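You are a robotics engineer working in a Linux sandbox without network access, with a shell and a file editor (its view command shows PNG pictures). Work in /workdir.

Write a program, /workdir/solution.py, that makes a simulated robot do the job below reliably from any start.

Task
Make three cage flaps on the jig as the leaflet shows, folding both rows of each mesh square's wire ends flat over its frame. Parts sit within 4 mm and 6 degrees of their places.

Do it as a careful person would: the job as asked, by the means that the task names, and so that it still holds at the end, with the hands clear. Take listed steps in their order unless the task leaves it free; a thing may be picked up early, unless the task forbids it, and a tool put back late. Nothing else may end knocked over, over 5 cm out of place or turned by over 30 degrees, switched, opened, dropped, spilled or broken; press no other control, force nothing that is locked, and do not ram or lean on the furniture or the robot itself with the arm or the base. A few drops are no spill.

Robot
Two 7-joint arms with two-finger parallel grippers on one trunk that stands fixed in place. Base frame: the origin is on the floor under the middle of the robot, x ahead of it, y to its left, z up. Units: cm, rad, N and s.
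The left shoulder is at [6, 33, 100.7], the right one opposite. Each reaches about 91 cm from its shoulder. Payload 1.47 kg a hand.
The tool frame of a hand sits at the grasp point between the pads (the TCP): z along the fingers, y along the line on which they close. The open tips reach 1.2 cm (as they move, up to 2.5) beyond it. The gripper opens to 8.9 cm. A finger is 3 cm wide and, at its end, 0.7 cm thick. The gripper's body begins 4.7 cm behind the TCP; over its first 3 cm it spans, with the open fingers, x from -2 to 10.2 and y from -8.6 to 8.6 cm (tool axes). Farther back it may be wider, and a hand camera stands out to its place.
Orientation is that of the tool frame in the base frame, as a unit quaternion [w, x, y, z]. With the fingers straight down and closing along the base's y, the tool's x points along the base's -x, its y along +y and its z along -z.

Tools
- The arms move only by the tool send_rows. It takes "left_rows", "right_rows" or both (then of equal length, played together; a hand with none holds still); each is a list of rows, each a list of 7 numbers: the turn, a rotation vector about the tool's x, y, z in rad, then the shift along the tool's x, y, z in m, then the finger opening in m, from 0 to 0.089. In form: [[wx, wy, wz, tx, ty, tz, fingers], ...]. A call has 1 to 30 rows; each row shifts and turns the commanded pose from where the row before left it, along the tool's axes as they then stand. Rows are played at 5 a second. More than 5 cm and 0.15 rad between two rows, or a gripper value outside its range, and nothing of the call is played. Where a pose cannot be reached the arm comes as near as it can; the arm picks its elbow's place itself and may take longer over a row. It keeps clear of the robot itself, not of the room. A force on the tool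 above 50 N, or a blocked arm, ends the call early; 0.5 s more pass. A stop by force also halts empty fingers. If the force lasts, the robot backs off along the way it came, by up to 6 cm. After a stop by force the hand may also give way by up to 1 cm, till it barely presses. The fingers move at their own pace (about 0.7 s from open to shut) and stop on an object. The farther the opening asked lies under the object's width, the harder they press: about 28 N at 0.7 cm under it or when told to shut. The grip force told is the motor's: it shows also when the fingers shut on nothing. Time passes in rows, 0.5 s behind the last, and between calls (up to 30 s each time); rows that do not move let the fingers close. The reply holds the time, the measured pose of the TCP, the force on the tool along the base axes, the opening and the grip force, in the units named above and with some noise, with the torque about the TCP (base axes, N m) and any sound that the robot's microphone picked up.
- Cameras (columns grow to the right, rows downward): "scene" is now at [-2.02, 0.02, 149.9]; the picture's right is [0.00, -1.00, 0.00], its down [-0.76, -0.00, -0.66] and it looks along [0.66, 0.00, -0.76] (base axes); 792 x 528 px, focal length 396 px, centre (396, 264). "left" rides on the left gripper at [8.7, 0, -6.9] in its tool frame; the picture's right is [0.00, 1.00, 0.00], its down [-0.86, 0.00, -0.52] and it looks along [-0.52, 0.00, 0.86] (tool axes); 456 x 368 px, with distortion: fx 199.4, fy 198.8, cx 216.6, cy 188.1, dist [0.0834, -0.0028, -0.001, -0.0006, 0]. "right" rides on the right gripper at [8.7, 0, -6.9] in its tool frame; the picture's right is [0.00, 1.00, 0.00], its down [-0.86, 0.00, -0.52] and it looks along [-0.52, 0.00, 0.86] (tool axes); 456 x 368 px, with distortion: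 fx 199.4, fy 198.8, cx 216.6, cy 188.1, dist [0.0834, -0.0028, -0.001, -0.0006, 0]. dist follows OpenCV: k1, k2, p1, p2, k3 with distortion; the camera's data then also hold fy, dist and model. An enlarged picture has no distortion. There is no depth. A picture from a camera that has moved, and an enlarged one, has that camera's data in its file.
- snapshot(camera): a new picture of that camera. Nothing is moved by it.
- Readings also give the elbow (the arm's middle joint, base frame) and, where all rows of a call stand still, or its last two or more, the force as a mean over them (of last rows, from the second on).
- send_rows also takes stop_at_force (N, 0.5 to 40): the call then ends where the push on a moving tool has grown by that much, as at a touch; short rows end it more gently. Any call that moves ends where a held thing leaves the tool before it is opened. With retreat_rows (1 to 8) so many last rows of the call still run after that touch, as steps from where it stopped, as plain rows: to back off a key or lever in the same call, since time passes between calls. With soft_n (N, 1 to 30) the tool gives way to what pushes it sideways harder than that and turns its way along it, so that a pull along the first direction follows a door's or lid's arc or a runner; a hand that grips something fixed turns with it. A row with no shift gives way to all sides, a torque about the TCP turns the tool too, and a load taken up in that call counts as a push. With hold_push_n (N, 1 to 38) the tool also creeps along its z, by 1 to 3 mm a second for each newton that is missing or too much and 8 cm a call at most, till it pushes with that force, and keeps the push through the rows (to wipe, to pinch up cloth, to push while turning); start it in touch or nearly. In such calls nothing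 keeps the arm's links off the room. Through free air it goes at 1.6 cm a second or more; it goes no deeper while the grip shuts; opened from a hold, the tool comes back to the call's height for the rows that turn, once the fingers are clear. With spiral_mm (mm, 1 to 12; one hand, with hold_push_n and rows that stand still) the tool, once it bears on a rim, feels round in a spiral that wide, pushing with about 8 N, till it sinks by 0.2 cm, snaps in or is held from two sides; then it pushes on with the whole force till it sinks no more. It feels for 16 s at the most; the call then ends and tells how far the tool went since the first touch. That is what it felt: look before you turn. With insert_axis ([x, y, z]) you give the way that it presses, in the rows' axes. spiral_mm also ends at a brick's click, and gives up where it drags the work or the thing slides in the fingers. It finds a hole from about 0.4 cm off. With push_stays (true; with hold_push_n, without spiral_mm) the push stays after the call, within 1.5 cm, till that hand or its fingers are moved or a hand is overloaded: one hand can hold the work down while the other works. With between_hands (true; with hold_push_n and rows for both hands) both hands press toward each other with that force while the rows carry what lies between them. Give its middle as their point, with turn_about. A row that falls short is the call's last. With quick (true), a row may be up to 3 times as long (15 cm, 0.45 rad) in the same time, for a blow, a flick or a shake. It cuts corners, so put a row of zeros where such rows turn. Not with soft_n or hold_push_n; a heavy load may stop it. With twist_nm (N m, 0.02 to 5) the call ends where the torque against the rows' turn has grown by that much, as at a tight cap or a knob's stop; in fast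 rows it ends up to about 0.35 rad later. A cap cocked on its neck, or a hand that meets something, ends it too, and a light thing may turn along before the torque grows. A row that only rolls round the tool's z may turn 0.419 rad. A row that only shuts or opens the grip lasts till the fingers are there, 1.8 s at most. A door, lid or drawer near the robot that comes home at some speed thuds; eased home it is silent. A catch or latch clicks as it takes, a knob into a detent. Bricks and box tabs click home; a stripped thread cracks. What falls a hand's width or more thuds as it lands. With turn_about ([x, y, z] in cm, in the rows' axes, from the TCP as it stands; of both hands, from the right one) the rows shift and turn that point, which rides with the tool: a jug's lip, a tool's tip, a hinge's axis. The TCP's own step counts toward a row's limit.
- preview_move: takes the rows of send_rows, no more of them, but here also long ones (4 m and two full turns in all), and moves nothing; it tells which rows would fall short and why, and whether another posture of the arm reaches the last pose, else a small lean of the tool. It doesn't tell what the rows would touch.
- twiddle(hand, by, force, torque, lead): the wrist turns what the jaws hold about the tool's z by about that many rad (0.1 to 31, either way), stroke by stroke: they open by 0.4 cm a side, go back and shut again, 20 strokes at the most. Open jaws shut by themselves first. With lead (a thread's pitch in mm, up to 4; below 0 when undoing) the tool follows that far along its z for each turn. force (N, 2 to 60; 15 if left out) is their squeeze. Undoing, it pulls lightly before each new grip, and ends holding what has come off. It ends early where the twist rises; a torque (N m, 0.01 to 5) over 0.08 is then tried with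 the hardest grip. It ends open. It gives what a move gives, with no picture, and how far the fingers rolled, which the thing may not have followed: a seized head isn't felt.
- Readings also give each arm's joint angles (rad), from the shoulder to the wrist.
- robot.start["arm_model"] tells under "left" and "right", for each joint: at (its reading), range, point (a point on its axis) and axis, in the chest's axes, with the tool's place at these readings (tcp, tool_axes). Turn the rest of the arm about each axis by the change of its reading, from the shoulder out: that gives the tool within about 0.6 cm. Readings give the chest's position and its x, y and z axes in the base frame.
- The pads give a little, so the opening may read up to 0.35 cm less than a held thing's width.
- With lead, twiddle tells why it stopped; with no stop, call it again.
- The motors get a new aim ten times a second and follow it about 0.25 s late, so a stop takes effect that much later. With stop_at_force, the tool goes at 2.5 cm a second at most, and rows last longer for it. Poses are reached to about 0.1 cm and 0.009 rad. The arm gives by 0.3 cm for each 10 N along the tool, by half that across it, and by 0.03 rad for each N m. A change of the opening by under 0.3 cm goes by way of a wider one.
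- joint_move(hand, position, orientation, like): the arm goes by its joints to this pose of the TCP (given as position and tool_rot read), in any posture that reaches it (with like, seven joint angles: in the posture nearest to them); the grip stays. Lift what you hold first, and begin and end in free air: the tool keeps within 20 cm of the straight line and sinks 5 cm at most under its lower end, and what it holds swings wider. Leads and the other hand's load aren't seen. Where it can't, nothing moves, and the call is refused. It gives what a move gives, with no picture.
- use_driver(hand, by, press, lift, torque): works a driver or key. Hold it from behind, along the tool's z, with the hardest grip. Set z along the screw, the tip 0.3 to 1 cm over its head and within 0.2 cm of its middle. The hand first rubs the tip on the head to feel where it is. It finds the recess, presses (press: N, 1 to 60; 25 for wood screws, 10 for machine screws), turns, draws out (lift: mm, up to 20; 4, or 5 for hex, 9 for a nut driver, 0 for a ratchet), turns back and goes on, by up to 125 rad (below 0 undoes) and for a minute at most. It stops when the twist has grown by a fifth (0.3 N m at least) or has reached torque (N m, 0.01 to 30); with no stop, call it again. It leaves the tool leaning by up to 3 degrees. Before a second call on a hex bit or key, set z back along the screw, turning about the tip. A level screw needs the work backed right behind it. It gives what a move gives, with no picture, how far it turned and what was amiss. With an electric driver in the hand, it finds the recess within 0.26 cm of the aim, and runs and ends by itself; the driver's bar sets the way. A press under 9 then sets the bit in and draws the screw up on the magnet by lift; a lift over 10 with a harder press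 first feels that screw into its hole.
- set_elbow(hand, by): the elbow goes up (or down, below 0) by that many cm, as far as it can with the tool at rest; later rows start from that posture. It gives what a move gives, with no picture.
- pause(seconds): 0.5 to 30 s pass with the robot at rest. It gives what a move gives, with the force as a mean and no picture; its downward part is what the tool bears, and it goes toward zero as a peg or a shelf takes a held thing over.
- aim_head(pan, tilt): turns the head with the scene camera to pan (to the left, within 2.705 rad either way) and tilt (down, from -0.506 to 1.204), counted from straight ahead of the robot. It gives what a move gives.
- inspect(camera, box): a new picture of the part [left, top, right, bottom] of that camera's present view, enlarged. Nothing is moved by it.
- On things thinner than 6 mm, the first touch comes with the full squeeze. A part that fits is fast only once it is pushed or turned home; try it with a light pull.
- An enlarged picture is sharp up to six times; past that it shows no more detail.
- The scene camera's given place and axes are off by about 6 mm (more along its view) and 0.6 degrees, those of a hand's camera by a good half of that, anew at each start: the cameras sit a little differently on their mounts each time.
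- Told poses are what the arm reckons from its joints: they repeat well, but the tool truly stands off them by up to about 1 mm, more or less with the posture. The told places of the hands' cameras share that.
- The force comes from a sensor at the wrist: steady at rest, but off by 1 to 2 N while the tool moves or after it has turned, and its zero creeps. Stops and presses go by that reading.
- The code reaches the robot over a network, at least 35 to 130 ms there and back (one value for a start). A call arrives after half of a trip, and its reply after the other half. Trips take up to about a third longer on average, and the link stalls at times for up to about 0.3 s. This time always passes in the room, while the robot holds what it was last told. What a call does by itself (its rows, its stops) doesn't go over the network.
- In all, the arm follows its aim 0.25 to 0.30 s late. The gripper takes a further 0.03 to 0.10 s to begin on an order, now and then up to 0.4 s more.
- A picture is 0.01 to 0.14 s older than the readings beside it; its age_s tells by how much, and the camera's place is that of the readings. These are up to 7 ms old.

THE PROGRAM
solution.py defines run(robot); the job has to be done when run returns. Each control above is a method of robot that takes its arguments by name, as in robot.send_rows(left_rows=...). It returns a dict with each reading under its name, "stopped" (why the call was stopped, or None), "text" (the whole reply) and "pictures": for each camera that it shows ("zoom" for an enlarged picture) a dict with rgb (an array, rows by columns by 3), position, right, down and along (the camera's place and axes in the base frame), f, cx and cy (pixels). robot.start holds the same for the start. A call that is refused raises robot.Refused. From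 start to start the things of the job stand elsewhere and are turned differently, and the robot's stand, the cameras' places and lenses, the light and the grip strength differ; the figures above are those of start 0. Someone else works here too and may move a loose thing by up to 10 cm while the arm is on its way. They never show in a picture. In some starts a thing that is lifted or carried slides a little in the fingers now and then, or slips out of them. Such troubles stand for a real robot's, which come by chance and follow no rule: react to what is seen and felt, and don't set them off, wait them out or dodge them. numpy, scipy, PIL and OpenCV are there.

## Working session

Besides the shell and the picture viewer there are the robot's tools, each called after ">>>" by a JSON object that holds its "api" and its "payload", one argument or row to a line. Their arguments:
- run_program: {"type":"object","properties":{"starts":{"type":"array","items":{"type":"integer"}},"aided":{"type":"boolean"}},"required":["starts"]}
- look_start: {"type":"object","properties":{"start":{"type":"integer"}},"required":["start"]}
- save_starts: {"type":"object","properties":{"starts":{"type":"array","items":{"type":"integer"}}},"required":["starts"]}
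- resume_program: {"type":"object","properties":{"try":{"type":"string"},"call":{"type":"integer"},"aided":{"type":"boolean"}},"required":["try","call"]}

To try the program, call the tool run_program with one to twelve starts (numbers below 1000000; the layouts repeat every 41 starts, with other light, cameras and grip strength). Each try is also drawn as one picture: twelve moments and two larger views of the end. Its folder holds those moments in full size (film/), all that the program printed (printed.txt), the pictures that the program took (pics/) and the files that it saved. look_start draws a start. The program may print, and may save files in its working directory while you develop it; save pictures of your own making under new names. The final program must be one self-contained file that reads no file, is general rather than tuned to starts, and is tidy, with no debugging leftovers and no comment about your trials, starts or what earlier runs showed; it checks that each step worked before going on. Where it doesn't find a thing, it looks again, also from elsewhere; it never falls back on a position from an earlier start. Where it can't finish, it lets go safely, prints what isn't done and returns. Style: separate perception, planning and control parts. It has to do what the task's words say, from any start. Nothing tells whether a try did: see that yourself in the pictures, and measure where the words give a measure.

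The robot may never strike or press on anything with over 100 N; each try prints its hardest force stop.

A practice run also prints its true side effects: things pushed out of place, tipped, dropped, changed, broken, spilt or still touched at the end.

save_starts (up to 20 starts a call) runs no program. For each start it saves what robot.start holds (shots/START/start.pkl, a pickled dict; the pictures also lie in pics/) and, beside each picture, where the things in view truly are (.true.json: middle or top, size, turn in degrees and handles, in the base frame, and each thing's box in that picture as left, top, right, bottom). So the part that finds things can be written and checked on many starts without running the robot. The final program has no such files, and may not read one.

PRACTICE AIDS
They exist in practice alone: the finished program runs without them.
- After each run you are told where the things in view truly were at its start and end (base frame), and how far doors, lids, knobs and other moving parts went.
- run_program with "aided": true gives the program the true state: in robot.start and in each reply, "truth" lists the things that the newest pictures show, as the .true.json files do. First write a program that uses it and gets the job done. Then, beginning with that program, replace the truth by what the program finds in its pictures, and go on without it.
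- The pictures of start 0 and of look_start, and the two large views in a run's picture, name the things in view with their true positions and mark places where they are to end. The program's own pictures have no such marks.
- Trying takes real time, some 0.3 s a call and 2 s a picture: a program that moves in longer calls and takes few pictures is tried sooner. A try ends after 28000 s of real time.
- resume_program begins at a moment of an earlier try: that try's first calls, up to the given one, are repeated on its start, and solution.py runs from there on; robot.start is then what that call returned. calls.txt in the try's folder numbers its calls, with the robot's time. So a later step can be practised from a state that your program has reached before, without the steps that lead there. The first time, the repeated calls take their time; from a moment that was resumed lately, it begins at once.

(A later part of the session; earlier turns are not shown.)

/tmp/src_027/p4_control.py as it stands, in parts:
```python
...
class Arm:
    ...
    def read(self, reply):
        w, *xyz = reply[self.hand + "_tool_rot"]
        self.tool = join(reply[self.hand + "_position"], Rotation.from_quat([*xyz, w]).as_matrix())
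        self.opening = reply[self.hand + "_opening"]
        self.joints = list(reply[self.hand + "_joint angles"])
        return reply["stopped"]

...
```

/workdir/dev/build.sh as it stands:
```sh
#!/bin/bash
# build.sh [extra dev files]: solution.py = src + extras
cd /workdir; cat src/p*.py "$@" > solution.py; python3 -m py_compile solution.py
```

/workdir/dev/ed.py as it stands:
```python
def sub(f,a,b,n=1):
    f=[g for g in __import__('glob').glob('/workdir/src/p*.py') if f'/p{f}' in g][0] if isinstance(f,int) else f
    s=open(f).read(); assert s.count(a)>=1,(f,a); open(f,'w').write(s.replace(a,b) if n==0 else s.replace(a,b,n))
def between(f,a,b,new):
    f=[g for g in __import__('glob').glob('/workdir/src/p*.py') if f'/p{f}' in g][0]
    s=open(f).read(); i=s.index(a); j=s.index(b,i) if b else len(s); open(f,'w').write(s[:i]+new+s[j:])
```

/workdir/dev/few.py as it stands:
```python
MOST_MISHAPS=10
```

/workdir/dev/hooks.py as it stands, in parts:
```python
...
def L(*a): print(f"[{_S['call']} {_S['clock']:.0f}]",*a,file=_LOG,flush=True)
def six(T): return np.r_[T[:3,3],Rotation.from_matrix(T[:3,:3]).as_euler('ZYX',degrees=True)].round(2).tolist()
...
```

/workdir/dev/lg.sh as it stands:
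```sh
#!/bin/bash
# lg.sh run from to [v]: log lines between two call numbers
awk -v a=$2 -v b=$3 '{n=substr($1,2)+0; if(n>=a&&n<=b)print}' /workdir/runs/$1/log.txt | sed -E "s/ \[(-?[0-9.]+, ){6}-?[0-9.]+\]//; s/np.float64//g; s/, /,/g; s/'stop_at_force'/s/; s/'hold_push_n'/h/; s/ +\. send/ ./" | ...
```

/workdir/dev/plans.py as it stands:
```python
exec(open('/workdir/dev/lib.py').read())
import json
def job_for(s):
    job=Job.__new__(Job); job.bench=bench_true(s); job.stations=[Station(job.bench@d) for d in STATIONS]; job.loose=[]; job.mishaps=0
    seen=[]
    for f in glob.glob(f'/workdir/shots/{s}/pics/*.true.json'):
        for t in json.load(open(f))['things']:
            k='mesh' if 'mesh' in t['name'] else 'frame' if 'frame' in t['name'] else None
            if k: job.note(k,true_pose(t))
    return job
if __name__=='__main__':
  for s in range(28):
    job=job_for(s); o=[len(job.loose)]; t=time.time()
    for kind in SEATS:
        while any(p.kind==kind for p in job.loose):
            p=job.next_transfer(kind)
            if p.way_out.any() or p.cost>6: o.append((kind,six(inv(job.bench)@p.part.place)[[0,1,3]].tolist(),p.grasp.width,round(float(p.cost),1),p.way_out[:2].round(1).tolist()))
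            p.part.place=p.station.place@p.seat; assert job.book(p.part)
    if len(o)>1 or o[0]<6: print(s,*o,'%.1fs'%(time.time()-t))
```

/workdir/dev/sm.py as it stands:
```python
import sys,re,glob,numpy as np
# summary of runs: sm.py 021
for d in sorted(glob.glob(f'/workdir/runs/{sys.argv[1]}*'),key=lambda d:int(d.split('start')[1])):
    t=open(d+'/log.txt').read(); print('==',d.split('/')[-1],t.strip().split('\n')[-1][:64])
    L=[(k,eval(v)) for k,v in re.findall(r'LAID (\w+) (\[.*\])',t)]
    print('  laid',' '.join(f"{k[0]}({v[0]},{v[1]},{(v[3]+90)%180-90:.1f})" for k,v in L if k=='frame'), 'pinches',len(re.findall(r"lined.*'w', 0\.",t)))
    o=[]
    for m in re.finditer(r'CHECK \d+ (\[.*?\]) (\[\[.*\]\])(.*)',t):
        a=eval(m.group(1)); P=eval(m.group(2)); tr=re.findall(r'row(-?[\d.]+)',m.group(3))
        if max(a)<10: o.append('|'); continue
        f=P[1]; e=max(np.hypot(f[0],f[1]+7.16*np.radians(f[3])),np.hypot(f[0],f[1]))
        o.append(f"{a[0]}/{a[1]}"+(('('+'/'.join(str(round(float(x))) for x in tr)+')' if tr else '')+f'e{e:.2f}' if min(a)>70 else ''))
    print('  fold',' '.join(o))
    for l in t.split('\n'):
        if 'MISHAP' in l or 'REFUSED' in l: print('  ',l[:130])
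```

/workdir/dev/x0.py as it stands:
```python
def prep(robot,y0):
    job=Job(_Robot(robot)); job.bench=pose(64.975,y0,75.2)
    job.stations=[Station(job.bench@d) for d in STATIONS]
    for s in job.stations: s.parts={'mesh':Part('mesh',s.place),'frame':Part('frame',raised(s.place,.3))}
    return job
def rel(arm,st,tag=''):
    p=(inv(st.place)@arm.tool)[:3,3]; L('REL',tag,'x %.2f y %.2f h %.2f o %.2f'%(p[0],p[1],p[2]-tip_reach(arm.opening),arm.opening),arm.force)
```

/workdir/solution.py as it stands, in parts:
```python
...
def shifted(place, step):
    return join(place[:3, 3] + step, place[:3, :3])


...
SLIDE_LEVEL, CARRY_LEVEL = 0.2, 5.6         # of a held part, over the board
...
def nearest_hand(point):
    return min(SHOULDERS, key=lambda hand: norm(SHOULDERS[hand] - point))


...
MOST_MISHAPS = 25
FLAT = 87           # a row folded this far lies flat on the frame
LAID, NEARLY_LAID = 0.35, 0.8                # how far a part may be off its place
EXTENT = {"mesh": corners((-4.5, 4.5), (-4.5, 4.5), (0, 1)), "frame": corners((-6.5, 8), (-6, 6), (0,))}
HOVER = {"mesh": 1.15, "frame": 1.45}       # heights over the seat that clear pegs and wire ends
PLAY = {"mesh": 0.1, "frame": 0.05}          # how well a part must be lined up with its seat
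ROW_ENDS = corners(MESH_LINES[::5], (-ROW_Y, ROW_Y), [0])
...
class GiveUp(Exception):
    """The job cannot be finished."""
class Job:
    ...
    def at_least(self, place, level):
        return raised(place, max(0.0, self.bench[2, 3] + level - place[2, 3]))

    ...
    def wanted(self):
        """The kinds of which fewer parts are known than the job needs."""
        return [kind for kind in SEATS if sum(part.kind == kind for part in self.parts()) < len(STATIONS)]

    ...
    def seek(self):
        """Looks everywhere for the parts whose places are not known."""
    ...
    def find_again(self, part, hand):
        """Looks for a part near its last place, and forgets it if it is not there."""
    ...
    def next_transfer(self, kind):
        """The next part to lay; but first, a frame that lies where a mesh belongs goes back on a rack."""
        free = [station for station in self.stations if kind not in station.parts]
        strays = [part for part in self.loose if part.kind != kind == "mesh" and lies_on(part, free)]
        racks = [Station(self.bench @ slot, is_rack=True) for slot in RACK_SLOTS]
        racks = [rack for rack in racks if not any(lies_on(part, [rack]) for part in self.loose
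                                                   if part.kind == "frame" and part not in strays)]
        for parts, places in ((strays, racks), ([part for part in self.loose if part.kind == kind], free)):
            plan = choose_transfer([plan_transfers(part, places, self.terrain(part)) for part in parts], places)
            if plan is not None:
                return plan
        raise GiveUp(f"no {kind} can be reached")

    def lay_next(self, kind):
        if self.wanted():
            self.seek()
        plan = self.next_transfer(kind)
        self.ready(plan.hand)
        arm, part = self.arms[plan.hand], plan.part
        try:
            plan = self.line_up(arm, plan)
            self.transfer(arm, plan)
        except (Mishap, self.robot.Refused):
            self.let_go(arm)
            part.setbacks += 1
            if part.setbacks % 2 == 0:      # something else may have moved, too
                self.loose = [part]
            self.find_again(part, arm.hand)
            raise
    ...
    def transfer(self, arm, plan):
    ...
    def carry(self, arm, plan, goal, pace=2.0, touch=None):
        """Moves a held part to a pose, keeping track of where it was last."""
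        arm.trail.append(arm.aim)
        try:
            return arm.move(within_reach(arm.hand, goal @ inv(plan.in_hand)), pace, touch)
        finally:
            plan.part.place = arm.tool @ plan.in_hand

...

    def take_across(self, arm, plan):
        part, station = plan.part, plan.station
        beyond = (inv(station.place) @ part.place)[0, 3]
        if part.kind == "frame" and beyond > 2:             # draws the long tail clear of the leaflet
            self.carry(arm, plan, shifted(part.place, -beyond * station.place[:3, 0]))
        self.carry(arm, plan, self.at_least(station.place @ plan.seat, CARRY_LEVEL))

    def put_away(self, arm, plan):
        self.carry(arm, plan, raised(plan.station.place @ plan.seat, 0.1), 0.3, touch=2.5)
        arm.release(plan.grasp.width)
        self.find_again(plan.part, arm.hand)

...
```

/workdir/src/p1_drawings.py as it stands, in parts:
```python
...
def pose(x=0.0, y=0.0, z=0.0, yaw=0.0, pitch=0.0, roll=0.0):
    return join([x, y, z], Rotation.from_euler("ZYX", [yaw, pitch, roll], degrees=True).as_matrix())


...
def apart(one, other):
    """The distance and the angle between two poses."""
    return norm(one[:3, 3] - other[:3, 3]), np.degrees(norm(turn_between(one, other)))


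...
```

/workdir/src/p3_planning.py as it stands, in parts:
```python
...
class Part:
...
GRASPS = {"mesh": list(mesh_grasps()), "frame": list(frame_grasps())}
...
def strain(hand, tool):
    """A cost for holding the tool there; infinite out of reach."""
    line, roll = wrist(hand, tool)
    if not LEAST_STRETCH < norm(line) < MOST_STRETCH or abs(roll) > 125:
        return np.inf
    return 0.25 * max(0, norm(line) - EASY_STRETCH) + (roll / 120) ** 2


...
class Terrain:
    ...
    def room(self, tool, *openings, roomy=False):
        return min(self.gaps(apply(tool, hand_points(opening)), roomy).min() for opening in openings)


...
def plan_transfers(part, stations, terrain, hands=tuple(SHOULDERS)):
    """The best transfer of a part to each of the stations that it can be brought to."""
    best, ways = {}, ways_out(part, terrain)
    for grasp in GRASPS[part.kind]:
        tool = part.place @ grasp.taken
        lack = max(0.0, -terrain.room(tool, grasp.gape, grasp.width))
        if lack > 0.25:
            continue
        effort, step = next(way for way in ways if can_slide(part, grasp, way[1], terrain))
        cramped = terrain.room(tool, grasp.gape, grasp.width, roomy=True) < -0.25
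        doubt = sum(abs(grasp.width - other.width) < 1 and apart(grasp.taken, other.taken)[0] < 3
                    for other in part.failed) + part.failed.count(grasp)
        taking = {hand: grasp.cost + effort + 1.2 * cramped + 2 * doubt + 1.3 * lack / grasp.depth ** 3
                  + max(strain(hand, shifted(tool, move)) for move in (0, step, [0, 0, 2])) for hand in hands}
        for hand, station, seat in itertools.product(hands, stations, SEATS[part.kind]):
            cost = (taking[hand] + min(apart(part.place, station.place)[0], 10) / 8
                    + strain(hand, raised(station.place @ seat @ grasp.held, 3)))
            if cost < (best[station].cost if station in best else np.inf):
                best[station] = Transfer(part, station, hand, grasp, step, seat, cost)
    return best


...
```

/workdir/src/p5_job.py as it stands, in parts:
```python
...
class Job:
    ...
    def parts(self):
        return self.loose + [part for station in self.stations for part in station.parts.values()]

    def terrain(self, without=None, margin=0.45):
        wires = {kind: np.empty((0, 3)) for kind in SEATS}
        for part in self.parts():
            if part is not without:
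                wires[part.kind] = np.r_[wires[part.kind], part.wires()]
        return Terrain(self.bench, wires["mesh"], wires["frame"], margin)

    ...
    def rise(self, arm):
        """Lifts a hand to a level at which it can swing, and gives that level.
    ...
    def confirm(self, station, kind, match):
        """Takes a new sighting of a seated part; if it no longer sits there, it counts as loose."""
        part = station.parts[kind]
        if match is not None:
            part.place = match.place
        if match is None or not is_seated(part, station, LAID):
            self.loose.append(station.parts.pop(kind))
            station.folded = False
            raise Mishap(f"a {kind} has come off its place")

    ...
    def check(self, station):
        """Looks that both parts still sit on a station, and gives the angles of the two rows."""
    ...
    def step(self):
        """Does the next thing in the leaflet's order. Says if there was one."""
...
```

```bash
cd /workdir && W=150 bash dev/lg.sh 034_start68 76 180 | grep -E "lined|MISHAP|inhand \[|s: 4|spot 4[0-9]"; cat > /tmp/t.py <<'E'
exec(open('/workdir/dev/plans.py').read().split("if __name__")[0])
job=job_for(27); job.loose=[]
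for s in job.stations: s.parts={'mesh':Part('mesh',s.place)}
part=Part('frame',pose(65.03,19.9,75.89,0.23,-1.17,-7.4)); T=job.terrain()
o=[]
for g in GRASPS['frame']:
    t=part.place@g.taken; r=T.room(t,g.gape,g.width)
    if strain('left',t)<9: o.append((round(g.depth+min(0,r),2),g.depth,g.width,six(g.taken@pose(roll=180)).round(1).tolist(),round(g.cost,1)))
for x in sorted(o,key=lambda x:-x[0])[:22]: print(*x)
E
python3 /tmp/t.py
```

```text
[76 343] . l 7 {s: 4} [66.93,22.92,77.78] F [0.3,-0.1,0.6] o 1.56 0.1 stopped in row 7 (left hand): the force on the tool changed by as much as was as
[84 352] MISHAP the fingers missed the frame
[94 364] lined ('left','frame',[65.08,19.47,75.91,1.4],'->',(7.5),'w',6.88,[2.33,0.0,1.83,0.0,10.0,-0.0],18.17,[0.0,0.0])
[95 366] . l 7 {s: 4} [67.33,19.78,77.81] F [-0.3,-0.2,0.0] o 8.0 0.0 
[102 374] MISHAP the fingers missed the frame
[112 388] lined ('left','frame',[65.12,19.26,75.84,1.75],'->',(7.5),'w',0.22,[-1.22,2.99,2.39,-4.59,-29.68,9.22],12.41,[0.0,0.0])
[113 390] . l 8 {s: 4} [63.74,22.55,78.14] F [0.2,-0.5,0.6] o 1.56 0.1 stopped in row 8 (left hand): the force on the tool changed by as much as was a
[118 396] MISHAP the fingers met something beside the frame
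[128 409] lined ('left','frame',[65.11,19.27,75.87,1.49],'->',(7.5),'w',0.22,[2.0,3.05,1.97,0.0,0.0,8.0],12.75,[0.0,0.0])
[129 412] . l 7 {s: 4} [67.03,22.62,77.76] F [-0.4,0.2,0.6] o 1.52 0.0 stopped in row 7 (left hand): the force on the tool changed by as much as was a
[134 417] MISHAP the fingers met something beside the frame
[144 431] lined ('left','frame',[65.2,19.22,75.9,1.62],'->',(7.5),'w',0.22,[6.32,-5.64,2.33,-40.33,-19.8,8.51],12.98,[0.0,0.0])
[145 433] . l 7 {s: 4} [71.59,14.17,79.39] F [-0.7,0.5,2.7] o 1.56 0.0 
[150 438]  spot 31 True [65.16,19.21,81.37,1.31,-1.49,-7.77] inhand [-8.75,0.31,0.69,40.03,20.74,6.49] 
[155 442]  spot 33 True [64.96,7.46,80.62,-1.1,1.33,-0.78] inhand [-8.74,0.23,0.56,39.05,22.11,5.24] 
[160 446]  spot 35 True [65.08,7.46,79.97,-0.06,-0.06,-0.32] inhand [-8.76,0.22,0.51,39.09,22.03,5.13] 
[169 457] MISHAP in lay the frame did not drop into its place
[174 462] MISHAP the frame did not drop into its place
0.32 0.45 0.22 [1.2, -2.7, 2.3, 5.7, -19.2, -17.0] 9.8
0.32 0.45 0.22 [0.8, -2.7, 2.3, 9.0, -28.7, -18.3] 10.2
0.31 0.45 0.22 [2.0, -2.8, 1.9, 0.0, 0.0, -16.0] 9.0
0.31 0.45 0.22 [1.6, -2.7, 2.1, 2.8, -9.6, -16.2] 9.4
0.28 0.45 0.22 [-1.2, -2.7, 2.3, 9.0, -28.7, -18.3] 10.2
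0.28 0.28 0.22 [2.0, -2.7, 2.1, 0.0, 0.0, -16.0] 11.5
0.28 0.28 0.22 [1.6, -2.7, 2.3, 2.8, -9.6, -16.2] 11.9
0.28 0.28 0.22 [1.2, -2.6, 2.4, 5.7, -19.2, -17.0] 12.3
0.28 0.28 0.22 [0.8, -2.6, 2.5, 9.0, -28.7, -18.3] 12.7
0.27 0.28 0.22 [-1.2, -2.6, 2.5, 9.0, -28.7, -18.3] 12.7
0.26 0.28 0.22 [-0.4, -2.7, 2.3, 2.8, -9.6, -16.2] 11.9
0.26 0.28 0.22 [-0.8, -2.6, 2.4, 5.7, -19.2, -17.0] 12.3
0.25 0.45 0.22 [0.0, -2.8, 1.9, 0.0, 0.0, -16.0] 9.0
0.25 0.45 0.22 [-0.4, -2.7, 2.1, 2.8, -9.6, -16.2] 9.4
0.25 0.45 0.22 [-0.8, -2.7, 2.3, 5.7, -19.2, -17.0] 9.8
0.25 0.28 0.22 [0.0, -2.7, 2.1, 0.0, 0.0, -16.0] 11.5
0.23 0.45 6.88 [2.3, 0.0, 1.7, 0.0, 10.0, -0.0] 0.9
0.23 0.28 6.88 [2.3, 0.0, 1.8, 0.0, 10.0, -0.0] 3.4
0.23 0.28 0.22 [-3.2, -2.6, 2.5, 9.0, -28.7, -18.3] 12.7
0.22 0.28 0.22 [-2.4, -2.7, 2.3, 2.8, -9.6, -16.2] 11.9
0.22 0.28 0.22 [-2.8, -2.6, 2.4, 5.7, -19.2, -17.0] 12.3
0.21 0.45 6.88 [1.1, 0.0, 1.7, 0.0, 10.0, -0.0] 0.6
```

```bash
cd /workdir && python3 - <<'E'
exec(open('/workdir/dev/ed.py').read())
sub(3,"apart(grasp.taken, other.taken)[0] < 3\n","apart(grasp.taken, other.taken)[0] < 5\n")
sub(3,"2 * doubt","3 * doubt")
sub(5,"            self.loose.append(station.parts.pop(kind))\n",'''            self.loose += [station.parts.pop(name) for name in (kind, "frame") if name in station.parts]\n''')
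sub(5,"if it no longer sits there, it counts as loose.","if it no longer sits there, it and its frame count as loose.")
E
cat > dev/x23.py <<'E'
def run(robot):
    job=prep(robot,-5)
    for a in job.arms.values(): job.rise(a)
    st=job.stations[0]; job.check(st)
    try: job.confirm(st,'mesh',None)
    except Mishap: pass
    for job.mishaps in range(6):
        try:
            while any('frame' not in st.parts for st in job.stations): job.step()
            break
        except Mishap as e: print(e); L('MISHAP',e)
E
bash dev/build.sh dev/hooks.py dev/few.py dev/x0.py dev/x23.py
```

```text
(no output)
```

>>> {"api": "resume_program", "payload": {
  "try": "027_start47",
  "call": 365
}}

```text
start 47: the program ran to its end; ended at 525 s after 83 calls; force stops 0; side effects: none; picture: runs/035_start47/film.png
truly, at the start (base frame, cm): pronged mesh square middle [55.9, 28.2, 75.4], turned -172.0 degrees; bent flap frame middle [79.1, 32.3, 77.3], turned -90.0 degrees; pronged mesh square middle [67.7, 23.4, 75.4], turned -4.0 degrees; bent flap frame middle [79.1, -30.7, 77.3], turned -90.0 degrees; pronged mesh square middle [59.6, -42.3, 75.4], turned 38.0 degrees; bent flap frame middle [79.1, -42.4, 77.3], turned -90.0 degrees
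truly, at the end (base frame, cm): pronged mesh square middle [65.1, 7.6, 78.4], turned -90.0 degrees; bent flap frame middle [72.0, 7.9, 78.5], turned -90.0 degrees; pronged mesh square middle [65.0, -5.1, 78.4], turned 90.0 degrees; bent flap frame middle [71.9, -17.7, 78.5], turned -94.0 degrees; pronged mesh square middle [64.9, -17.5, 78.4], turned 88.0 degrees; bent flap frame middle [72.1, -4.8, 78.5], turned -90.0 degrees; row of wire ends middle [65.0, -8.7, 79.1], turned to 0.0 degrees (shut -30.0, open 105.0); row of wire ends middle [65.0, -1.5, 79.1], turned to 0.0 degrees (shut -30.0, open 105.0); flap jig middle [68.5, -4.3, 77.1], turned -90.0 degrees; row of wire ends middle [65.0, -13.9, 79.1], turned to -0.0 degrees (shut -30.0, open 105.0); row of wire ends middle [65.1, 4.0, 79.1], turned to 0.0 degrees (shut -30.0, open 105.0); cage flap job board middle [78.5, -5.0, 75.6], turned -90.0 degrees; row of wire ends middle [64.7, -21.1, 79.1], turned to 0.0 degrees (shut -30.0, open 105.0); row of wire ends middle [65.1, 11.2, 79.1], turned to -0.0 degrees (shut -30.0, open 105.0); leaflet middle [96.8, -1.1, 88.5], turned -87.0 degrees
truly, parts that move: row of wire ends turns from -30 (shut) to 105 (open) degrees: 0 at the start, 0 to 0 on the way, 0 at the end; row of wire ends turns from -30 (shut) to 105 (open) degrees: -0 at the start, -0 to -0 on the way, -0 at the end; row of wire ends turns from -30 (shut) to 105 (open) degrees: 0 at the start, 0 to 0 on the way, 0 at the end; row of wire ends turns from -30 (shut) to 105 (open) degrees: 0 at the start, 0 to 0 on the way, 0 at the end; row of wire ends turns from -30 (shut) to 105 (open) degrees: 0 at the start, 0 to 0 on the way, 0 at the end; row of wire ends turns from -30 (shut) to 105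 (open) degrees: -0 at the start, -0 to -0 on the way, -0 at the end; row of wire ends turns from -30 (shut) to 105 (open) degrees: 0 at the start, 0 to 0 on the way, 0 at the end; row of wire ends turns from -30 (shut) to 105 (open) degrees: 0 at the start, 0 to 0 on the way, 0 at the end
```

```bash
cd /workdir && W=170 bash dev/lg.sh 035_start47 0 400 | grep -E "plan|MISHAP|LAID|sweep|survey"
```

```text
[13 443] plan ('right','frame',[64.99,-5.08,78.48,0.08],'->',(-31.0),'w',0.22,[6.17,4.14,2.32,-1.05,-28.73,18.32],8.91,[0.0,0.0])
[37 473] sweep 6 [('frame',[71.95,-31.15,77.35,-0.38,-0.33,-0.75])] 
[37 473] plan ('right','mesh',[65.0,-5.05,78.2,0.61],'->',(-5.1),'w',7.35,[0.0,0.0,1.89,0.0,0.0,-0.0],0.09,[0.0,0.0])
[53 494] LAID mesh [-0.03,-0.02,-0.05,0.63,0.03,-0.41]
[53 494] plan ('right','frame',[71.95,-31.15,77.35,-0.38],'->',(-5.1),'w',6.88,[-0.25,0.0,1.42,0.0,0.0,-0.0],1.36,[0.0,0.0])
[83 525] LAID frame [0.03,-0.06,0.28,0.34,-0.01,-0.12]
```

```bash
cd /workdir && python3 - <<'E'
exec(open('/workdir/dev/ed.py').read())
between(5,"    def take_across(self, arm, plan):","    def put_away(",'''    def take_across(self, arm, plan):
        """Carries a part to over its place; a frame goes round in front of the leaflet, for its long tail."""
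        goal = self.at_least(plan.station.place @ plan.seat, CARRY_LEVEL)
        for end in (plan.part.place, goal):
            beyond = (inv(self.bench) @ end)[0, 3]
            if plan.part.kind == "frame" and beyond > 2:
                self.carry(arm, plan, shifted(end, -beyond * self.bench[:3, 0]))
        self.carry(arm, plan, goal)

''')
sub(5,'''            if plan is not None:
                return plan
        raise GiveUp(f"no {kind} can be reached")

    def lay_next(self, kind):
        if self.wanted():
            self.seek()
        plan = self.next_transfer(kind)
''','''            if plan is not None:
                return plan
        return None

    def find_transfer(self, kind):
        """Plans the next transfer. If there is none, it looks at the parts again from close by."""
        for _ in range(3):
            if self.wanted():
                self.seek()
            plan = self.next_transfer(kind)
            if plan is not None:
                return plan
            for part in list(self.loose):
                self.find_again(part, nearest_hand(part.place[:3, 3]))
        raise GiveUp(f"no {kind} is within reach")

    def lay_next(self, kind):
        plan = self.find_transfer(kind)
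''')
sub(5,"LAID, NEARLY_LAID = 0.35, 0.8                #","LAID, NEARLY_LAID = 0.35, 0.8               #")
sub(5,'''PLAY = {"mesh": 0.1, "frame": 0.05}          #''','''PLAY = {"mesh": 0.1, "frame": 0.05}         #''')
sub(5,"FLAT = 87           #","FLAT = 87                                   #")
E
bash dev/build.sh; python3 - <<'E'
import ast,re,collections
s=open('/workdir/solution.py').read(); t=ast.parse(s)
used=collections.Counter(n.id for n in ast.walk(t) if isinstance(n,ast.Name) and isinstance(n.ctx,ast.Load))+collections.Counter(n.attr for n in ast.walk(t) if isinstance(n,ast.Attribute) and isinstance(n.ctx,ast.Load))
for n in ast.walk(t):
    nm=None
    if isinstance(n,(ast.FunctionDef,ast.ClassDef)): nm=n.name
    elif isinstance(n,ast.Name) and isinstance(n.ctx,ast.Store): nm=n.id
    elif isinstance(n,ast.Attribute) and isinstance(n.ctx,ast.Store): nm=n.attr
    elif isinstance(n,ast.alias): nm=n.asname or n.name
    if nm and not used[nm] and nm!='_': print('unused',nm,n.lineno)
    if isinstance(n,ast.FunctionDef):
        u={m.id for m in ast.walk(n) if isinstance(m,ast.Name) and isinstance(m.ctx,ast.Load)}
        for a in [a.arg for a in n.args.args]+[m.id for m in ast.walk(n) if isinstance(m,ast.Name) and isinstance(m.ctx,ast.Store)]:
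            if a not in u and a not in('_','self'): print('local',n.name,a)
print([(i+1,len(l)) for i,l in enumerate(s.split('\n')) if len(l)>118], s.count('\n'))
E
```

```text
local grid_drawing view
local grid_drawing place
local frame_drawing view
local frame_drawing place
unused run 1457
unused __init__ 178
unused __post_init__ 526
unused __init__ 663
unused __init__ 781
unused __init__ 801
unused __init__ 960
[] 1464
```

```bash
cd /workdir && bash dev/build.sh dev/hooks.py dev/few.py
```

```text
(no output)
```

>>> {"api": "run_program", "payload": {
  "starts": [130,93,85,97,98,108,88,109,104,91]
}}

```text
start 130: the program ran to its end; ended at 375 s after 296 calls; force stops 0; side effects: none; picture: runs/036_start130/film.png
truly, at the start (base frame, cm): pronged mesh square middle [68.8, -12.9, 75.4], turned -88.0 degrees; bent flap frame middle [89.3, -22.5, 77.3], turned -135.0 degrees; pronged mesh square middle [75.7, -23.3, 75.4], turned -135.0 degrees; bent flap frame middle [44.8, -67.0, 77.3], turned -135.0 degrees; pronged mesh square middle [22.7, -65.2, 75.4], turned 138.0 degrees; bent flap frame middle [36.5, -75.3, 77.3], turned -135.0 degrees
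truly, at the end (base frame, cm): pronged mesh square middle [44.2, -47.8, 78.4], turned -135.0 degrees; bent flap frame middle [49.3, -52.5, 78.5], turned -135.0 degrees; pronged mesh square middle [53.0, -39.0, 78.4], turned -135.0 degrees; bent flap frame middle [58.2, -43.8, 78.5], turned -135.0 degrees; pronged mesh square middle [61.9, -30.1, 78.4], turned -135.0 degrees; bent flap frame middle [67.1, -34.9, 78.5], turned -135.0 degrees; row of wire ends middle [46.4, -45.6, 78.6], turned to 96.8 degrees (shut -30.0, open 105.0); row of wire ends middle [42.0, -50.1, 78.6], turned to 101.3 degrees (shut -30.0, open 105.0)
truly, parts that move: row of wire ends turns from -30 (shut) to 105 (open) degrees: 0 at the start, 0 to 0 on the way, 0 at the end; row of wire ends turns from -30 (shut) to 105 (open) degrees: 0 at the start, 0 to 0 on the way, 0 at the end; row of wire ends turns from -30 (shut) to 105 (open) degrees: -0 at the start, -0 to 0.3 on the way, 0.3 at the end; row of wire ends turns from -30 (shut) to 105 (open) degrees: -0 at the start, -0 to -0 on the way, -0 at the end; row of wire ends turns from -30 (shut) to 105 (open) degrees: 0.3 at the start, 0.3 to 0.3 on the way, 0.3 at the end; row of wire ends turns from -30 (shut) to 105 (open) degrees: 0 at the start, 0 to 0 on the way, 0 at the end; row of wire ends turns from -30 (shut) to 105 (open) degrees: 0.3 at the start, 0.3 to 0.3 on the way, 0.3 at the end; row of wire ends turns from -30 (shut) to 105 (open) degrees: 0 at the start, 0 to 0 on the way, 0 at the end
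The middle flap: done
The left flap: done
The right flap: done

start 93: the program ran to its end; ended at 357 s after 284 calls; force stops 0; side effects: none; picture: runs/036_start93/film.png
truly, at the start (base frame, cm): pronged mesh square middle [72.0, -7.5, 75.4], turned -19.0 degrees; bent flap frame middle [89.3, -22.5, 77.3], turned -135.0 degrees; pronged mesh square middle [75.7, -23.3, 75.4], turned -135.0 degrees; bent flap frame middle [44.8, -67.0, 77.3], turned -135.0 degrees; pronged mesh square middle [25.8, -52.4, 75.4], turned 46.0 degrees; bent flap frame middle [36.5, -75.3, 77.3], turned -135.0 degrees
truly, at the end (base frame, cm): pronged mesh square middle [44.2, -47.8, 78.4], turned -135.0 degrees; bent flap frame middle [49.4, -52.5, 78.5], turned -134.0 degrees; pronged mesh square middle [53.0, -38.9, 78.4], turned -135.0 degrees; bent flap frame middle [67.1, -34.9, 78.5], turned -134.0 degrees; pronged mesh square middle [61.8, -30.1, 78.4], turned 45.0 degrees; bent flap frame middle [58.1, -43.7, 78.5], turned -135.0 degrees; row of wire ends middle [46.4, -45.6, 78.6], turned to 97.9 degrees (shut -30.0, open 105.0); row of wire ends middle [41.9, -50.0, 78.6], turned to 98.8 degrees (shut -30.0, open 105.0)
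truly, parts that move: row of wire ends turns from -30 (shut) to 105 (open) degrees: 0 at the start, 0 to 0 on the way, 0 at the end; row of wire ends turns from -30 (shut) to 105 (open) degrees: -0 at the start, -0 to -0 on the way, -0 at the end; row of wire ends turns from -30 (shut) to 105 (open) degrees: 0 at the start, 0 to 0 on the way, 0 at the end; row of wire ends turns from -30 (shut) to 105 (open) degrees: -0 at the start, -0 to -0 on the way, -0 at the end; row of wire ends turns from -30 (shut) to 105 (open) degrees: -0 at the start, -0 to -0 on the way, 0 at the end; row of wire ends turns from -30 (shut) to 105 (open) degrees: 0 at the start, 0 to 0 on the way, 0 at the end; row of wire ends turns from -30 (shut) to 105 (open) degrees: 0 at the start, 0 to 0 on the way, 0 at the end; row of wire ends turns from -30 (shut) to 105 (open) degrees: -0 at the start, -0 to -0 on the way, -0 at the end
The middle flap: done
The left flap: done
The right flap: done

start 85: the program ran to its end; ended at 384 s after 308 calls; force stops 0; side effects: none; picture: runs/036_start85/film.png
truly, at the start (base frame, cm): pronged mesh square middle [54.5, 31.5, 75.4], turned -11.0 degrees; bent flap frame middle [79.1, 37.3, 77.3], turned -90.0 degrees; pronged mesh square middle [80.1, 27.1, 75.4], turned -99.0 degrees; bent flap frame middle [79.1, -25.7, 77.3], turned -90.0 degrees; pronged mesh square middle [63.5, -32.5, 75.4], turned -16.0 degrees; bent flap frame middle [79.1, -37.4, 77.3], turned -90.0 degrees; flap jig middle [68.5, 0.7, 77.1], turned -90.0 degrees; cage flap job board middle [78.5, 0.0, 75.6], turned -90.0 degrees
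truly, at the end (base frame, cm): pronged mesh square middle [65.0, 12.6, 78.4], turned -90.0 degrees; bent flap frame middle [72.1, 12.8, 78.5], turned -90.0 degrees; pronged mesh square middle [65.0, 0.1, 78.4], turned -90.0 degrees; bent flap frame middle [72.1, -12.2, 78.5], turned -90.0 degrees; pronged mesh square middle [64.9, -12.6, 78.4], turned -90.0 degrees; bent flap frame middle [72.2, 0.4, 78.5], turned -90.0 degrees
truly, parts that move: row of wire ends turns from -30 (shut) to 105 (open) degrees: -0 at the start, -0 to -0 on the way, -0 at the end; row of wire ends turns from -30 (shut) to 105 (open) degrees: 0 at the start, 0 to 0 on the way, 0 at the end; row of wire ends turns from -30 (shut) to 105 (open) degrees: 0 at the start, 0 to 0 on the way, 0 at the end; row of wire ends turns from -30 (shut) to 105 (open) degrees: -0 at the start, -0 to -0 on the way, 0 at the end; row of wire ends turns from -30 (shut) to 105 (open) degrees: 0 at the start, 0 to 0 on the way, 0 at the end; row of wire ends turns from -30 (shut) to 105 (open) degrees: -0 at the start, -0 to -0 on the way, 0 at the end; row of wire ends turns from -30 (shut) to 105 (open) degrees: 0 at the start, 0 to 0 on the way, 0 at the end; row of wire ends turns from -30 (shut) to 105 (open) degrees: -0 at the start, -0 to -0 on the way, -0 at the end
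The middle flap: done
The left flap: done
The right flap: done

start 97: the program ran to its end; ended at 363 s after 293 calls; force stops 0; side effects: none; picture: runs/036_start97/film.png
truly, at the start (base frame, cm): pronged mesh square middle [80.6, 28.0, 75.4], turned 8.0 degrees; bent flap frame middle [79.1, 37.3, 77.3], turned -90.0 degrees; pronged mesh square middle [61.4, 38.0, 75.4], turned 88.0 degrees; bent flap frame middle [79.1, -25.7, 77.3], turned -90.0 degrees; pronged mesh square middle [54.3, -26.6, 75.4], turned 19.0 degrees; bent flap frame middle [79.1, -37.4, 77.3], turned -90.0 degrees; row of wire ends middle [50.9, -27.7, 76.1], turned to 0.0 degrees (shut -30.0, open 105.0); flap jig middle [68.5, 0.8, 77.1], turned -90.0 degrees; cage flap job board middle [78.5, 0.0, 75.6], turned -90.0 degrees
truly, at the end (base frame, cm): pronged mesh square middle [65.0, 0.1, 78.4], turned 90.0 degrees; bent flap frame middle [72.0, 12.9, 78.5], turned -90.0 degrees; pronged mesh square middle [64.9, 12.6, 78.4], turned 90.0 degrees; bent flap frame middle [72.0, 0.4, 78.5], turned -90.0 degrees; pronged mesh square middle [64.9, -12.6, 78.4], turned 90.0 degrees; bent flap frame middle [72.0, -12.2, 78.5], turned -89.0 degrees
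truly, parts that move: row of wire ends turns from -30 (shut) to 105 (open) degrees: 0 at the start, 0 to 0 on the way, -0 at the end; row of wire ends turns from -30 (shut) to 105 (open) degrees: -0 at the start, -0 to -0 on the way, -0 at the end; row of wire ends turns from -30 (shut) to 105 (open) degrees: 0 at the start, 0 to 0 on the way, 0 at the end; row of wire ends turns from -30 (shut) to 105 (open) degrees: 0 at the start, 0 to 0 on the way, -0 at the end; row of wire ends turns from -30 (shut) to 105 (open) degrees: 0 at the start, 0 to 0 on the way, -0 at the end; row of wire ends turns from -30 (shut) to 105 (open) degrees: -0 at the start, -0 to -0 on the way, 0 at the end; row of wire ends turns from -30 (shut) to 105 (open) degrees: 0 at the start, 0 to 0 on the way, 0 at the end; row of wire ends turns from -30 (shut) to 105 (open) degrees: 0 at the start, 0 to 0 on the way, 0 at the end
The middle flap: done
The left flap: done
The right flap: done

start 98: the program ran to its end; ended at 376 s after 310 calls; force stops 0; side effects: none; picture: runs/036_start98/film.png
truly, at the start (base frame, cm): pronged mesh square middle [62.8, 27.8, 75.4], turned 171.0 degrees; bent flap frame middle [79.1, 27.3, 77.3], turned -90.0 degrees; pronged mesh square middle [78.3, 19.2, 75.4], turned -5.0 degrees; bent flap frame middle [79.1, -35.7, 77.3], turned -90.0 degrees; pronged mesh square middle [55.8, -46.2, 75.4], turned 78.0 degrees; bent flap frame middle [79.1, -47.4, 77.3], turned -90.0 degrees; flap jig middle [68.5, -9.2, 77.1], turned -90.0 degrees; row of wire ends middle [56.5, -42.7, 76.1], turned to -0.0 degrees (shut -30.0, open 105.0); cage flap job board middle [78.5, -10.0, 75.6], turned -90.0 degrees; row of wire ends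 middle [55.1, -49.7, 76.1], turned to 0.0 degrees (shut -30.0, open 105.0); leaflet middle [95.8, -6.0, 88.5], turned -90.0 degrees
truly, at the end (base frame, cm): pronged mesh square middle [65.0, -10.1, 78.4], turned 90.0 degrees; bent flap frame middle [72.0, 3.0, 78.5], turned -89.0 degrees; pronged mesh square middle [65.0, 2.6, 78.4], turned -90.0 degrees; bent flap frame middle [72.0, -22.2, 78.5], turned -90.0 degrees; pronged mesh square middle [65.0, -22.5, 78.4], turned 90.0 degrees; bent flap frame middle [72.1, -9.8, 78.5], turned -90.0 degrees
truly, parts that move: row of wire ends turns from -30 (shut) to 105 (open) degrees: -0 at the start, -0 to -0 on the way, -0 at the end; row of wire ends turns from -30 (shut) to 105 (open) degrees: 0 at the start, 0 to 0 on the way, 0 at the end; row of wire ends turns from -30 (shut) to 105 (open) degrees: 0 at the start, 0 to 0 on the way, -0 at the end; row of wire ends turns from -30 (shut) to 105 (open) degrees: -0 at the start, -0 to -0 on the way, -0 at the end; row of wire ends turns from -30 (shut) to 105 (open) degrees: -0 at the start, -0 to -0 on the way, -0 at the end; row of wire ends turns from -30 (shut) to 105 (open) degrees: -0 at the start, -0 to -0 on the way, -0 at the end; row of wire ends turns from -30 (shut) to 105 (open) degrees: -0 at the start, -0 to -0 on the way, -0 at the end; row of wire ends turns from -30 (shut) to 105 (open) degrees: -0 at the start, -0 to -0 on the way, -0 at the end
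The middle flap: done
The left flap: done
The right flap: done

start 108: the program ran to its end; ended at 367 s after 303 calls; force stops 0; side effects: none; picture: runs/036_start108/film.png
truly, at the start (base frame, cm): pronged mesh square middle [64.3, 43.8, 75.4], turned -10.0 degrees; bent flap frame middle [79.1, 42.3, 77.3], turned -90.0 degrees; pronged mesh square middle [78.8, 33.6, 75.4], turned -177.0 degrees; bent flap frame middle [79.1, -20.7, 77.3], turned -90.0 degrees; pronged mesh square middle [55.0, -31.3, 75.4], turned -14.0 degrees; bent flap frame middle [79.1, -32.4, 77.3], turned -90.0 degrees
truly, at the end (base frame, cm): pronged mesh square middle [64.9, 5.1, 78.4], turned -90.0 degrees; bent flap frame middle [71.9, 17.9, 78.5], turned -90.0 degrees; pronged mesh square middle [64.9, 17.6, 78.4], turned -90.0 degrees; bent flap frame middle [72.0, 5.4, 78.5], turned -89.0 degrees; pronged mesh square middle [64.9, -7.6, 78.4], turned -90.0 degrees; bent flap frame middle [72.0, -7.2, 78.5], turned -90.0 degrees
truly, parts that move: row of wire ends turns from -30 (shut) to 105 (open) degrees: -0 at the start, -0 to -0 on the way, 0 at the end; row of wire ends turns from -30 (shut) to 105 (open) degrees: 0 at the start, 0 to 0 on the way, 0 at the end; row of wire ends turns from -30 (shut) to 105 (open) degrees: -0 at the start, -0 to -0 on the way, -0 at the end; row of wire ends turns from -30 (shut) to 105 (open) degrees: 0 at the start, 0 to 0 on the way, 0 at the end; row of wire ends turns from -30 (shut) to 105 (open) degrees: -0 at the start, -0 to -0 on the way, -0 at the end; row of wire ends turns from -30 (shut) to 105 (open) degrees: 0 at the start, 0 to 0 on the way, -0 at the end; row of wire ends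 turns from -30 (shut) to 105 (open) degrees: -0 at the start, -0 to -0 on the way, -0 at the end; row of wire ends turns from -30 (shut) to 105 (open) degrees: 0 at the start, 0 to 0 on the way, 0 at the end
The middle flap: done
The left flap: done
The right flap: done

start 88: the program ran to its end; ended at 364 s after 288 calls; force stops 0; side effects: none; picture: runs/036_start88/film.png
truly, at the start (base frame, cm): pronged mesh square middle [55.9, 28.2, 75.4], turned -172.0 degrees; bent flap frame middle [79.1, 32.3, 77.3], turned -90.0 degrees; pronged mesh square middle [67.7, 23.4, 75.4], turned -4.0 degrees; bent flap frame middle [79.1, -30.7, 77.3], turned -90.0 degrees; pronged mesh square middle [59.6, -42.3, 75.4], turned 38.0 degrees; bent flap frame middle [79.1, -42.4, 77.3], turned -90.0 degrees; flap jig middle [68.5, -4.2, 77.1], turned -90.0 degrees; row of wire ends middle [56.8, -44.5, 76.1], turned to 0.0 degrees (shut -30.0, open 105.0)
truly, at the end (base frame, cm): pronged mesh square middle [64.9, 7.6, 78.4], turned -90.0 degrees; bent flap frame middle [72.0, 8.0, 78.5], turned -89.0 degrees; pronged mesh square middle [64.9, -5.1, 78.4], turned 90.0 degrees; bent flap frame middle [72.1, -4.8, 78.5], turned -89.0 degrees; pronged mesh square middle [64.9, -17.5, 78.4], turned 90.0 degrees; bent flap frame middle [72.1, -17.2, 78.5], turned -90.0 degrees
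truly, parts that move: row of wire ends turns from -30 (shut) to 105 (open) degrees: 0 at the start, 0 to 0 on the way, 0 at the end; row of wire ends turns from -30 (shut) to 105 (open) degrees: 0 at the start, 0 to 0 on the way, 0 at the end; row of wire ends turns from -30 (shut) to 105 (open) degrees: -0 at the start, -0 to -0 on the way, -0 at the end; row of wire ends turns from -30 (shut) to 105 (open) degrees: 0 at the start, 0 to 0 on the way, 0 at the end; row of wire ends turns from -30 (shut) to 105 (open) degrees: -0 at the start, -0 to -0 on the way, -0 at the end; row of wire ends turns from -30 (shut) to 105 (open) degrees: 0 at the start, 0 to 0 on the way, 0 at the end; row of wire ends turns from -30 (shut) to 105 (open) degrees: -0 at the start, -0 to -0 on the way, -0 at the end; row of wire ends turns from -30 (shut) to 105 (open) degrees: -0 at the start, -0 to -0 on the way, -0 at the end
The middle flap: done
The left flap: done
The right flap: done

start 109: the program ran to its end; ended at 370 s after 292 calls; force stops 0; side effects: none; picture: runs/036_start109/film.png
truly, at the start (base frame, cm): pronged mesh square middle [59.0, 22.0, 75.4], turned -90.0 degrees; bent flap frame middle [79.1, 32.3, 77.3], turned -90.0 degrees; pronged mesh square middle [61.4, 33.6, 75.4], turned -135.0 degrees; bent flap frame middle [79.1, -30.7, 77.3], turned -90.0 degrees; pronged mesh square middle [57.8, -42.6, 75.4], turned 83.0 degrees; bent flap frame middle [79.1, -42.4, 77.3], turned -90.0 degrees
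truly, at the end (base frame, cm): pronged mesh square middle [65.0, -5.1, 78.4], turned -90.0 degrees; bent flap frame middle [71.9, 7.9, 78.5], turned -90.0 degrees; pronged mesh square middle [64.9, 7.6, 78.4], turned -90.0 degrees; bent flap frame middle [72.1, -17.3, 78.5], turned -90.0 degrees; pronged mesh square middle [64.9, -17.6, 78.4], turned 90.0 degrees; bent flap frame middle [72.0, -4.8, 78.5], turned -90.0 degrees
truly, parts that move: row of wire ends turns from -30 (shut) to 105 (open) degrees: 0 at the start, 0 to 0 on the way, 0 at the end; row of wire ends turns from -30 (shut) to 105 (open) degrees: -0 at the start, -0 to -0 on the way, -0 at the end; row of wire ends turns from -30 (shut) to 105 (open) degrees: 0 at the start, 0 to 0 on the way, 0 at the end; row of wire ends turns from -30 (shut) to 105 (open) degrees: -0 at the start, -0 to -0 on the way, -0 at the end; row of wire ends turns from -30 (shut) to 105 (open) degrees: 0 at the start, 0 to 0 on the way, 0 at the end; row of wire ends turns from -30 (shut) to 105 (open) degrees: -0 at the start, -0 to -0 on the way, -0 at the end; row of wire ends turns from -30 (shut) to 105 (open) degrees: 0 at the start, 0 to 0 on the way, 0 at the end; row of wire ends turns from -30 (shut) to 105 (open) degrees: -0 at the start, -0 to -0 on the way, -0 at the end
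The middle flap: done
The left flap: done
The right flap: done

start 104: the program ran to its end; ended at 358 s after 288 calls; force stops 0; side effects: none; picture: runs/036_start104/film.png
truly, at the start (base frame, cm): pronged mesh square middle [66.8, 41.6, 74.2], turned 67.0 degrees; bent flap frame middle [79.1, 27.3, 77.3], turned -90.0 degrees; pronged mesh square middle [77.3, 16.6, 75.4], turned 8.0 degrees; bent flap frame middle [79.1, -35.7, 77.3], turned -90.0 degrees; pronged mesh square middle [54.3, -46.8, 75.4], turned -175.0 degrees; bent flap frame middle [79.1, -47.4, 77.3], turned -90.0 degrees; flap jig middle [68.5, -9.3, 77.1], turned -90.0 degrees
truly, at the end (base frame, cm): pronged mesh square middle [64.9, 2.6, 78.4], turned 90.0 degrees; bent flap frame middle [72.0, 3.0, 78.5], turned -89.0 degrees; pronged mesh square middle [64.9, -10.1, 78.4], turned 90.0 degrees; bent flap frame middle [72.1, -22.2, 78.5], turned -90.0 degrees; pronged mesh square middle [64.9, -22.6, 78.4], turned -90.0 degrees; bent flap frame middle [72.0, -9.8, 78.5], turned -89.0 degrees
truly, parts that move: row of wire ends turns from -30 (shut) to 105 (open) degrees: 0 at the start, 0 to 0 on the way, 0 at the end; row of wire ends turns from -30 (shut) to 105 (open) degrees: -0 at the start, -0 to -0 on the way, 0 at the end; row of wire ends turns from -30 (shut) to 105 (open) degrees: 0 at the start, 0 to 0 on the way, 0 at the end; row of wire ends turns from -30 (shut) to 105 (open) degrees: 0 at the start, 0 to 0 on the way, 0 at the end; row of wire ends turns from -30 (shut) to 105 (open) degrees: 0 at the start, 0 to 0 on the way, 0 at the end; row of wire ends turns from -30 (shut) to 105 (open) degrees: 0 at the start, 0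 to 0 on the way, 0 at the end; row of wire ends turns from -30 (shut) to 105 (open) degrees: 0 at the start, 0 to 0 on the way, 0 at the end; row of wire ends turns from -30 (shut) to 105 (open) degrees: 0 at the start, 0 to 0 on the way, 0 at the end
The middle flap: done
The left flap: done
The right flap: done

start 91: the program ran to its end; ended at 356 s after 286 calls; force stops 0; side effects: none; picture: runs/036_start91/film.png
truly, at the start (base frame, cm): pronged mesh square middle [55.7, 26.7, 75.4], turned 156.0 degrees; bent flap frame middle [79.1, 27.3, 77.3], turned -90.0 degrees; pronged mesh square middle [72.3, 17.8, 75.4], turned 38.0 degrees; bent flap frame middle [79.1, -35.7, 77.3], turned -90.0 degrees; pronged mesh square middle [63.2, -45.0, 75.4], turned 65.0 degrees; bent flap frame middle [79.1, -47.4, 77.3], turned -90.0 degrees
truly, at the end (base frame, cm): pronged mesh square middle [64.9, 2.6, 78.4], turned 90.0 degrees; bent flap frame middle [72.0, 3.0, 78.5], turned -90.0 degrees; pronged mesh square middle [64.9, -10.1, 78.4], turned 90.0 degrees; bent flap frame middle [71.9, -22.2, 78.5], turned -90.0 degrees; pronged mesh square middle [64.9, -22.5, 78.4], turned 90.0 degrees; bent flap frame middle [72.1, -9.8, 78.5], turned -90.0 degrees
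truly, parts that move: row of wire ends turns from -30 (shut) to 105 (open) degrees: 0 at the start, 0 to 0 on the way, 0 at the end; row of wire ends turns from -30 (shut) to 105 (open) degrees: -0 at the start, -0 to -0 on the way, 0 at the end; row of wire ends turns from -30 (shut) to 105 (open) degrees: 0 at the start, 0 to 0 on the way, 0 at the end; row of wire ends turns from -30 (shut) to 105 (open) degrees: 0 at the start, 0 to 0 on the way, 0 at the end; row of wire ends turns from -30 (shut) to 105 (open) degrees: -0 at the start, -0 to -0 on the way, 0 at the end; row of wire ends turns from -30 (shut) to 105 (open) degrees: 0 at the start, 0 to 0 on the way, 0 at the end; row of wire ends turns from -30 (shut) to 105 (open) degrees: 0 at the start, 0 to 0 on the way, 0 at the end; row of wire ends turns from -30 (shut) to 105 (open) degrees: 0 at the start, 0 to 0 on the way, 0 at the end
The middle flap: done
The left flap: done
The right flap: done
```

```bash
cd /workdir && python3 dev/sm.py 036
```

```text
== 036_start85 [308 384] cpu 15 j3 (0.244, 98) elbow (-35.1, 139)
  laid f(0.01,0.0,-0.2) f(0.06,-0.04,-0.8) f(0.03,0.02,0.2) pinches 2
  fold | 45/45 96/96e0.09 | 48/42 99/93e0.14 | 48/45 96/90e0.09 99/93e0.13 96/96e0.10
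== 036_start88 [288 364] cpu 14 j3 (0.304, 63) elbow (-31.7, 179)
  laid f(0.05,0.01,0.2) f(0.05,-0.01,-0.2) f(0.04,-0.05,0.3) pinches 0
  fold | 48/45 90/96e0.09 | 48/57 90/96e0.14 | 57/39 99/93e0.28 90/96e0.14 90/96e0.09
== 036_start91 [286 356] cpu 15 j3 (0.321, 53) elbow (-28.8, 125)
  laid f(0.03,0.01,0.2) f(0.05,-0.03,-0.5) f(0.01,-0.04,0.1) pinches 0
  fold | 63/51 102/96e0.22 | 54/54 99/99e0.11 | 57/60 105/90e0.25 99/99e0.11 99/96e0.22
== 036_start93 [284 357] cpu 14 j3 (2.128, 197) elbow (-38.8, 25)
  laid f(0.02,0.06,-0.3) f(0.02,-0.01,0.2) f(-0.04,0.03,0.1) pinches 1
  fold | 54/63 99/99e0.15 | 57/60 96/99e0.18 | 45/63 99/99e0.12 96/99e0.18 99/99e0.15
== 036_start97 [293 363] cpu 15 j3 (0.255, 52) elbow (-34.7, 196)
  laid f(0.02,-0.08,-0.2) f(0.09,-0.03,-0.6) f(0.03,0.05,0.6) pinches 1
  fold | 48/54 96/96e0.19 | 54/42 99/93e0.18 | 57/51 105/96e0.20 99/93e0.18 96/96e0.19
== 036_start98 [310 376] cpu 15 j3 (0.269, 89) elbow (-29.1, 137)
  laid f(0.04,0.1,-0.0) f(-0.0,0.09,-0.2) f(0.05,-0.08,-0.0) pinches 2
  fold | 60/60 96/99e0.18 | 48/60 99/99e0.08 | 63/54 96/90e0.29 99/99e0.09 99/99e0.18
== 036_start104 [288 358] cpu 15 j3 (0.408, 64) elbow (-28.9, 125)
  laid f(0.03,-0.01,0.5) f(0.05,0.03,0.2) f(0.08,0.02,-0.2) pinches 0
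  fold | 42/54 102/96e0.10 | 42/57 96/99e0.19 | 60/51 99/96e0.22 96/99e0.20 99/96e0.10
== 036_start108 [303 367] cpu 14 j3 (0.309, 66) elbow (-38.3, 303)
  laid f(0.04,-0.01,-0.2) f(0.0,-0.09,-0.0) f(0.02,0.03,-0.3) pinches 2
  fold | 45/60 102/96e0.09 | 57/60 96/90e0.28 | 63/54 102/96e0.27 96/90e0.28 102/96e0.08
== 036_start109 [292 370] cpu 15 j3 (0.129, 10) elbow (-32.5, 135)
  laid f(0.01,-0.04,0.2) f(-0.0,0.02,-0.2) f(0.03,0.07,0.3) pinches 1
  fold | 45/63 96/99e0.14 | 45/60 96/96e0.21 | 57/42 102/90e0.28 96/96e0.20 99/99e0.14
== 036_start130 [296 375] cpu 15 j3 (2.121, 206) elbow (-38.9, 25)
  laid f(0.03,-0.03,-0.2) f(0.01,-0.07,-0.2) f(-0.1,-0.03,-0.0) pinches 2
  fold | 57/60 96/105e0.24 | 48/60 96/99e0.12 | 45/60 99/96e0.07 96/99e0.12 96/99e0.24
```

```bash
cd /workdir && ls runs | head -5; ls runs/001*/pics | head -30; ls runs/036_start91/film
```

```text
002_start4
003_start4
004_start4
005_start4
006_start4
00_0s.png
01_21s.png
02_38s.png
03_58s.png
04_85s.png
05_103s.png
06_132s.png
07_156s.png
08_198s.png
09_247s.png
10_292s.png
11_356s.pngls: cannot access 'runs/001*/pics': No such file or directory
```

```bash
cd /workdir && ls -d runs/* | wc -l; ls runs/002_start4/pics | head -20; ls pics | head; ls dev | tr '\n' ' '; ls /tmp/*.png | head -30
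```

```text
109
000_left.json
000_left.png
000_right.json
000_right.png
000_scene.json
000_scene.png
001_zoom.json
001_zoom.png
002_zoom.json
002_zoom.png
003_zoom.json
003_zoom.png
004_zoom.json
004_zoom.png
005_zoom.json
005_zoom.png
006_zoom.json
006_zoom.png
007_zoom.json
007_zoom.png
ba.py base.py build.sh cases.py ck.sh drop.py e1.py e10.py e11.py e2.py e3.py e4.py e5.py e6.py e7.py e8.py e9.py ed.py few.py fin.py fk.py hooks.py land.py layouts.pkl lg.sh lib.py mont.py mounts.pkl plans.py sm.py swings.py v.py vis.py x0.py x1.py x2.py x20.py x21.py x22.py x23.py x3.py /tmp/m.png
/tmp/m2.png
```

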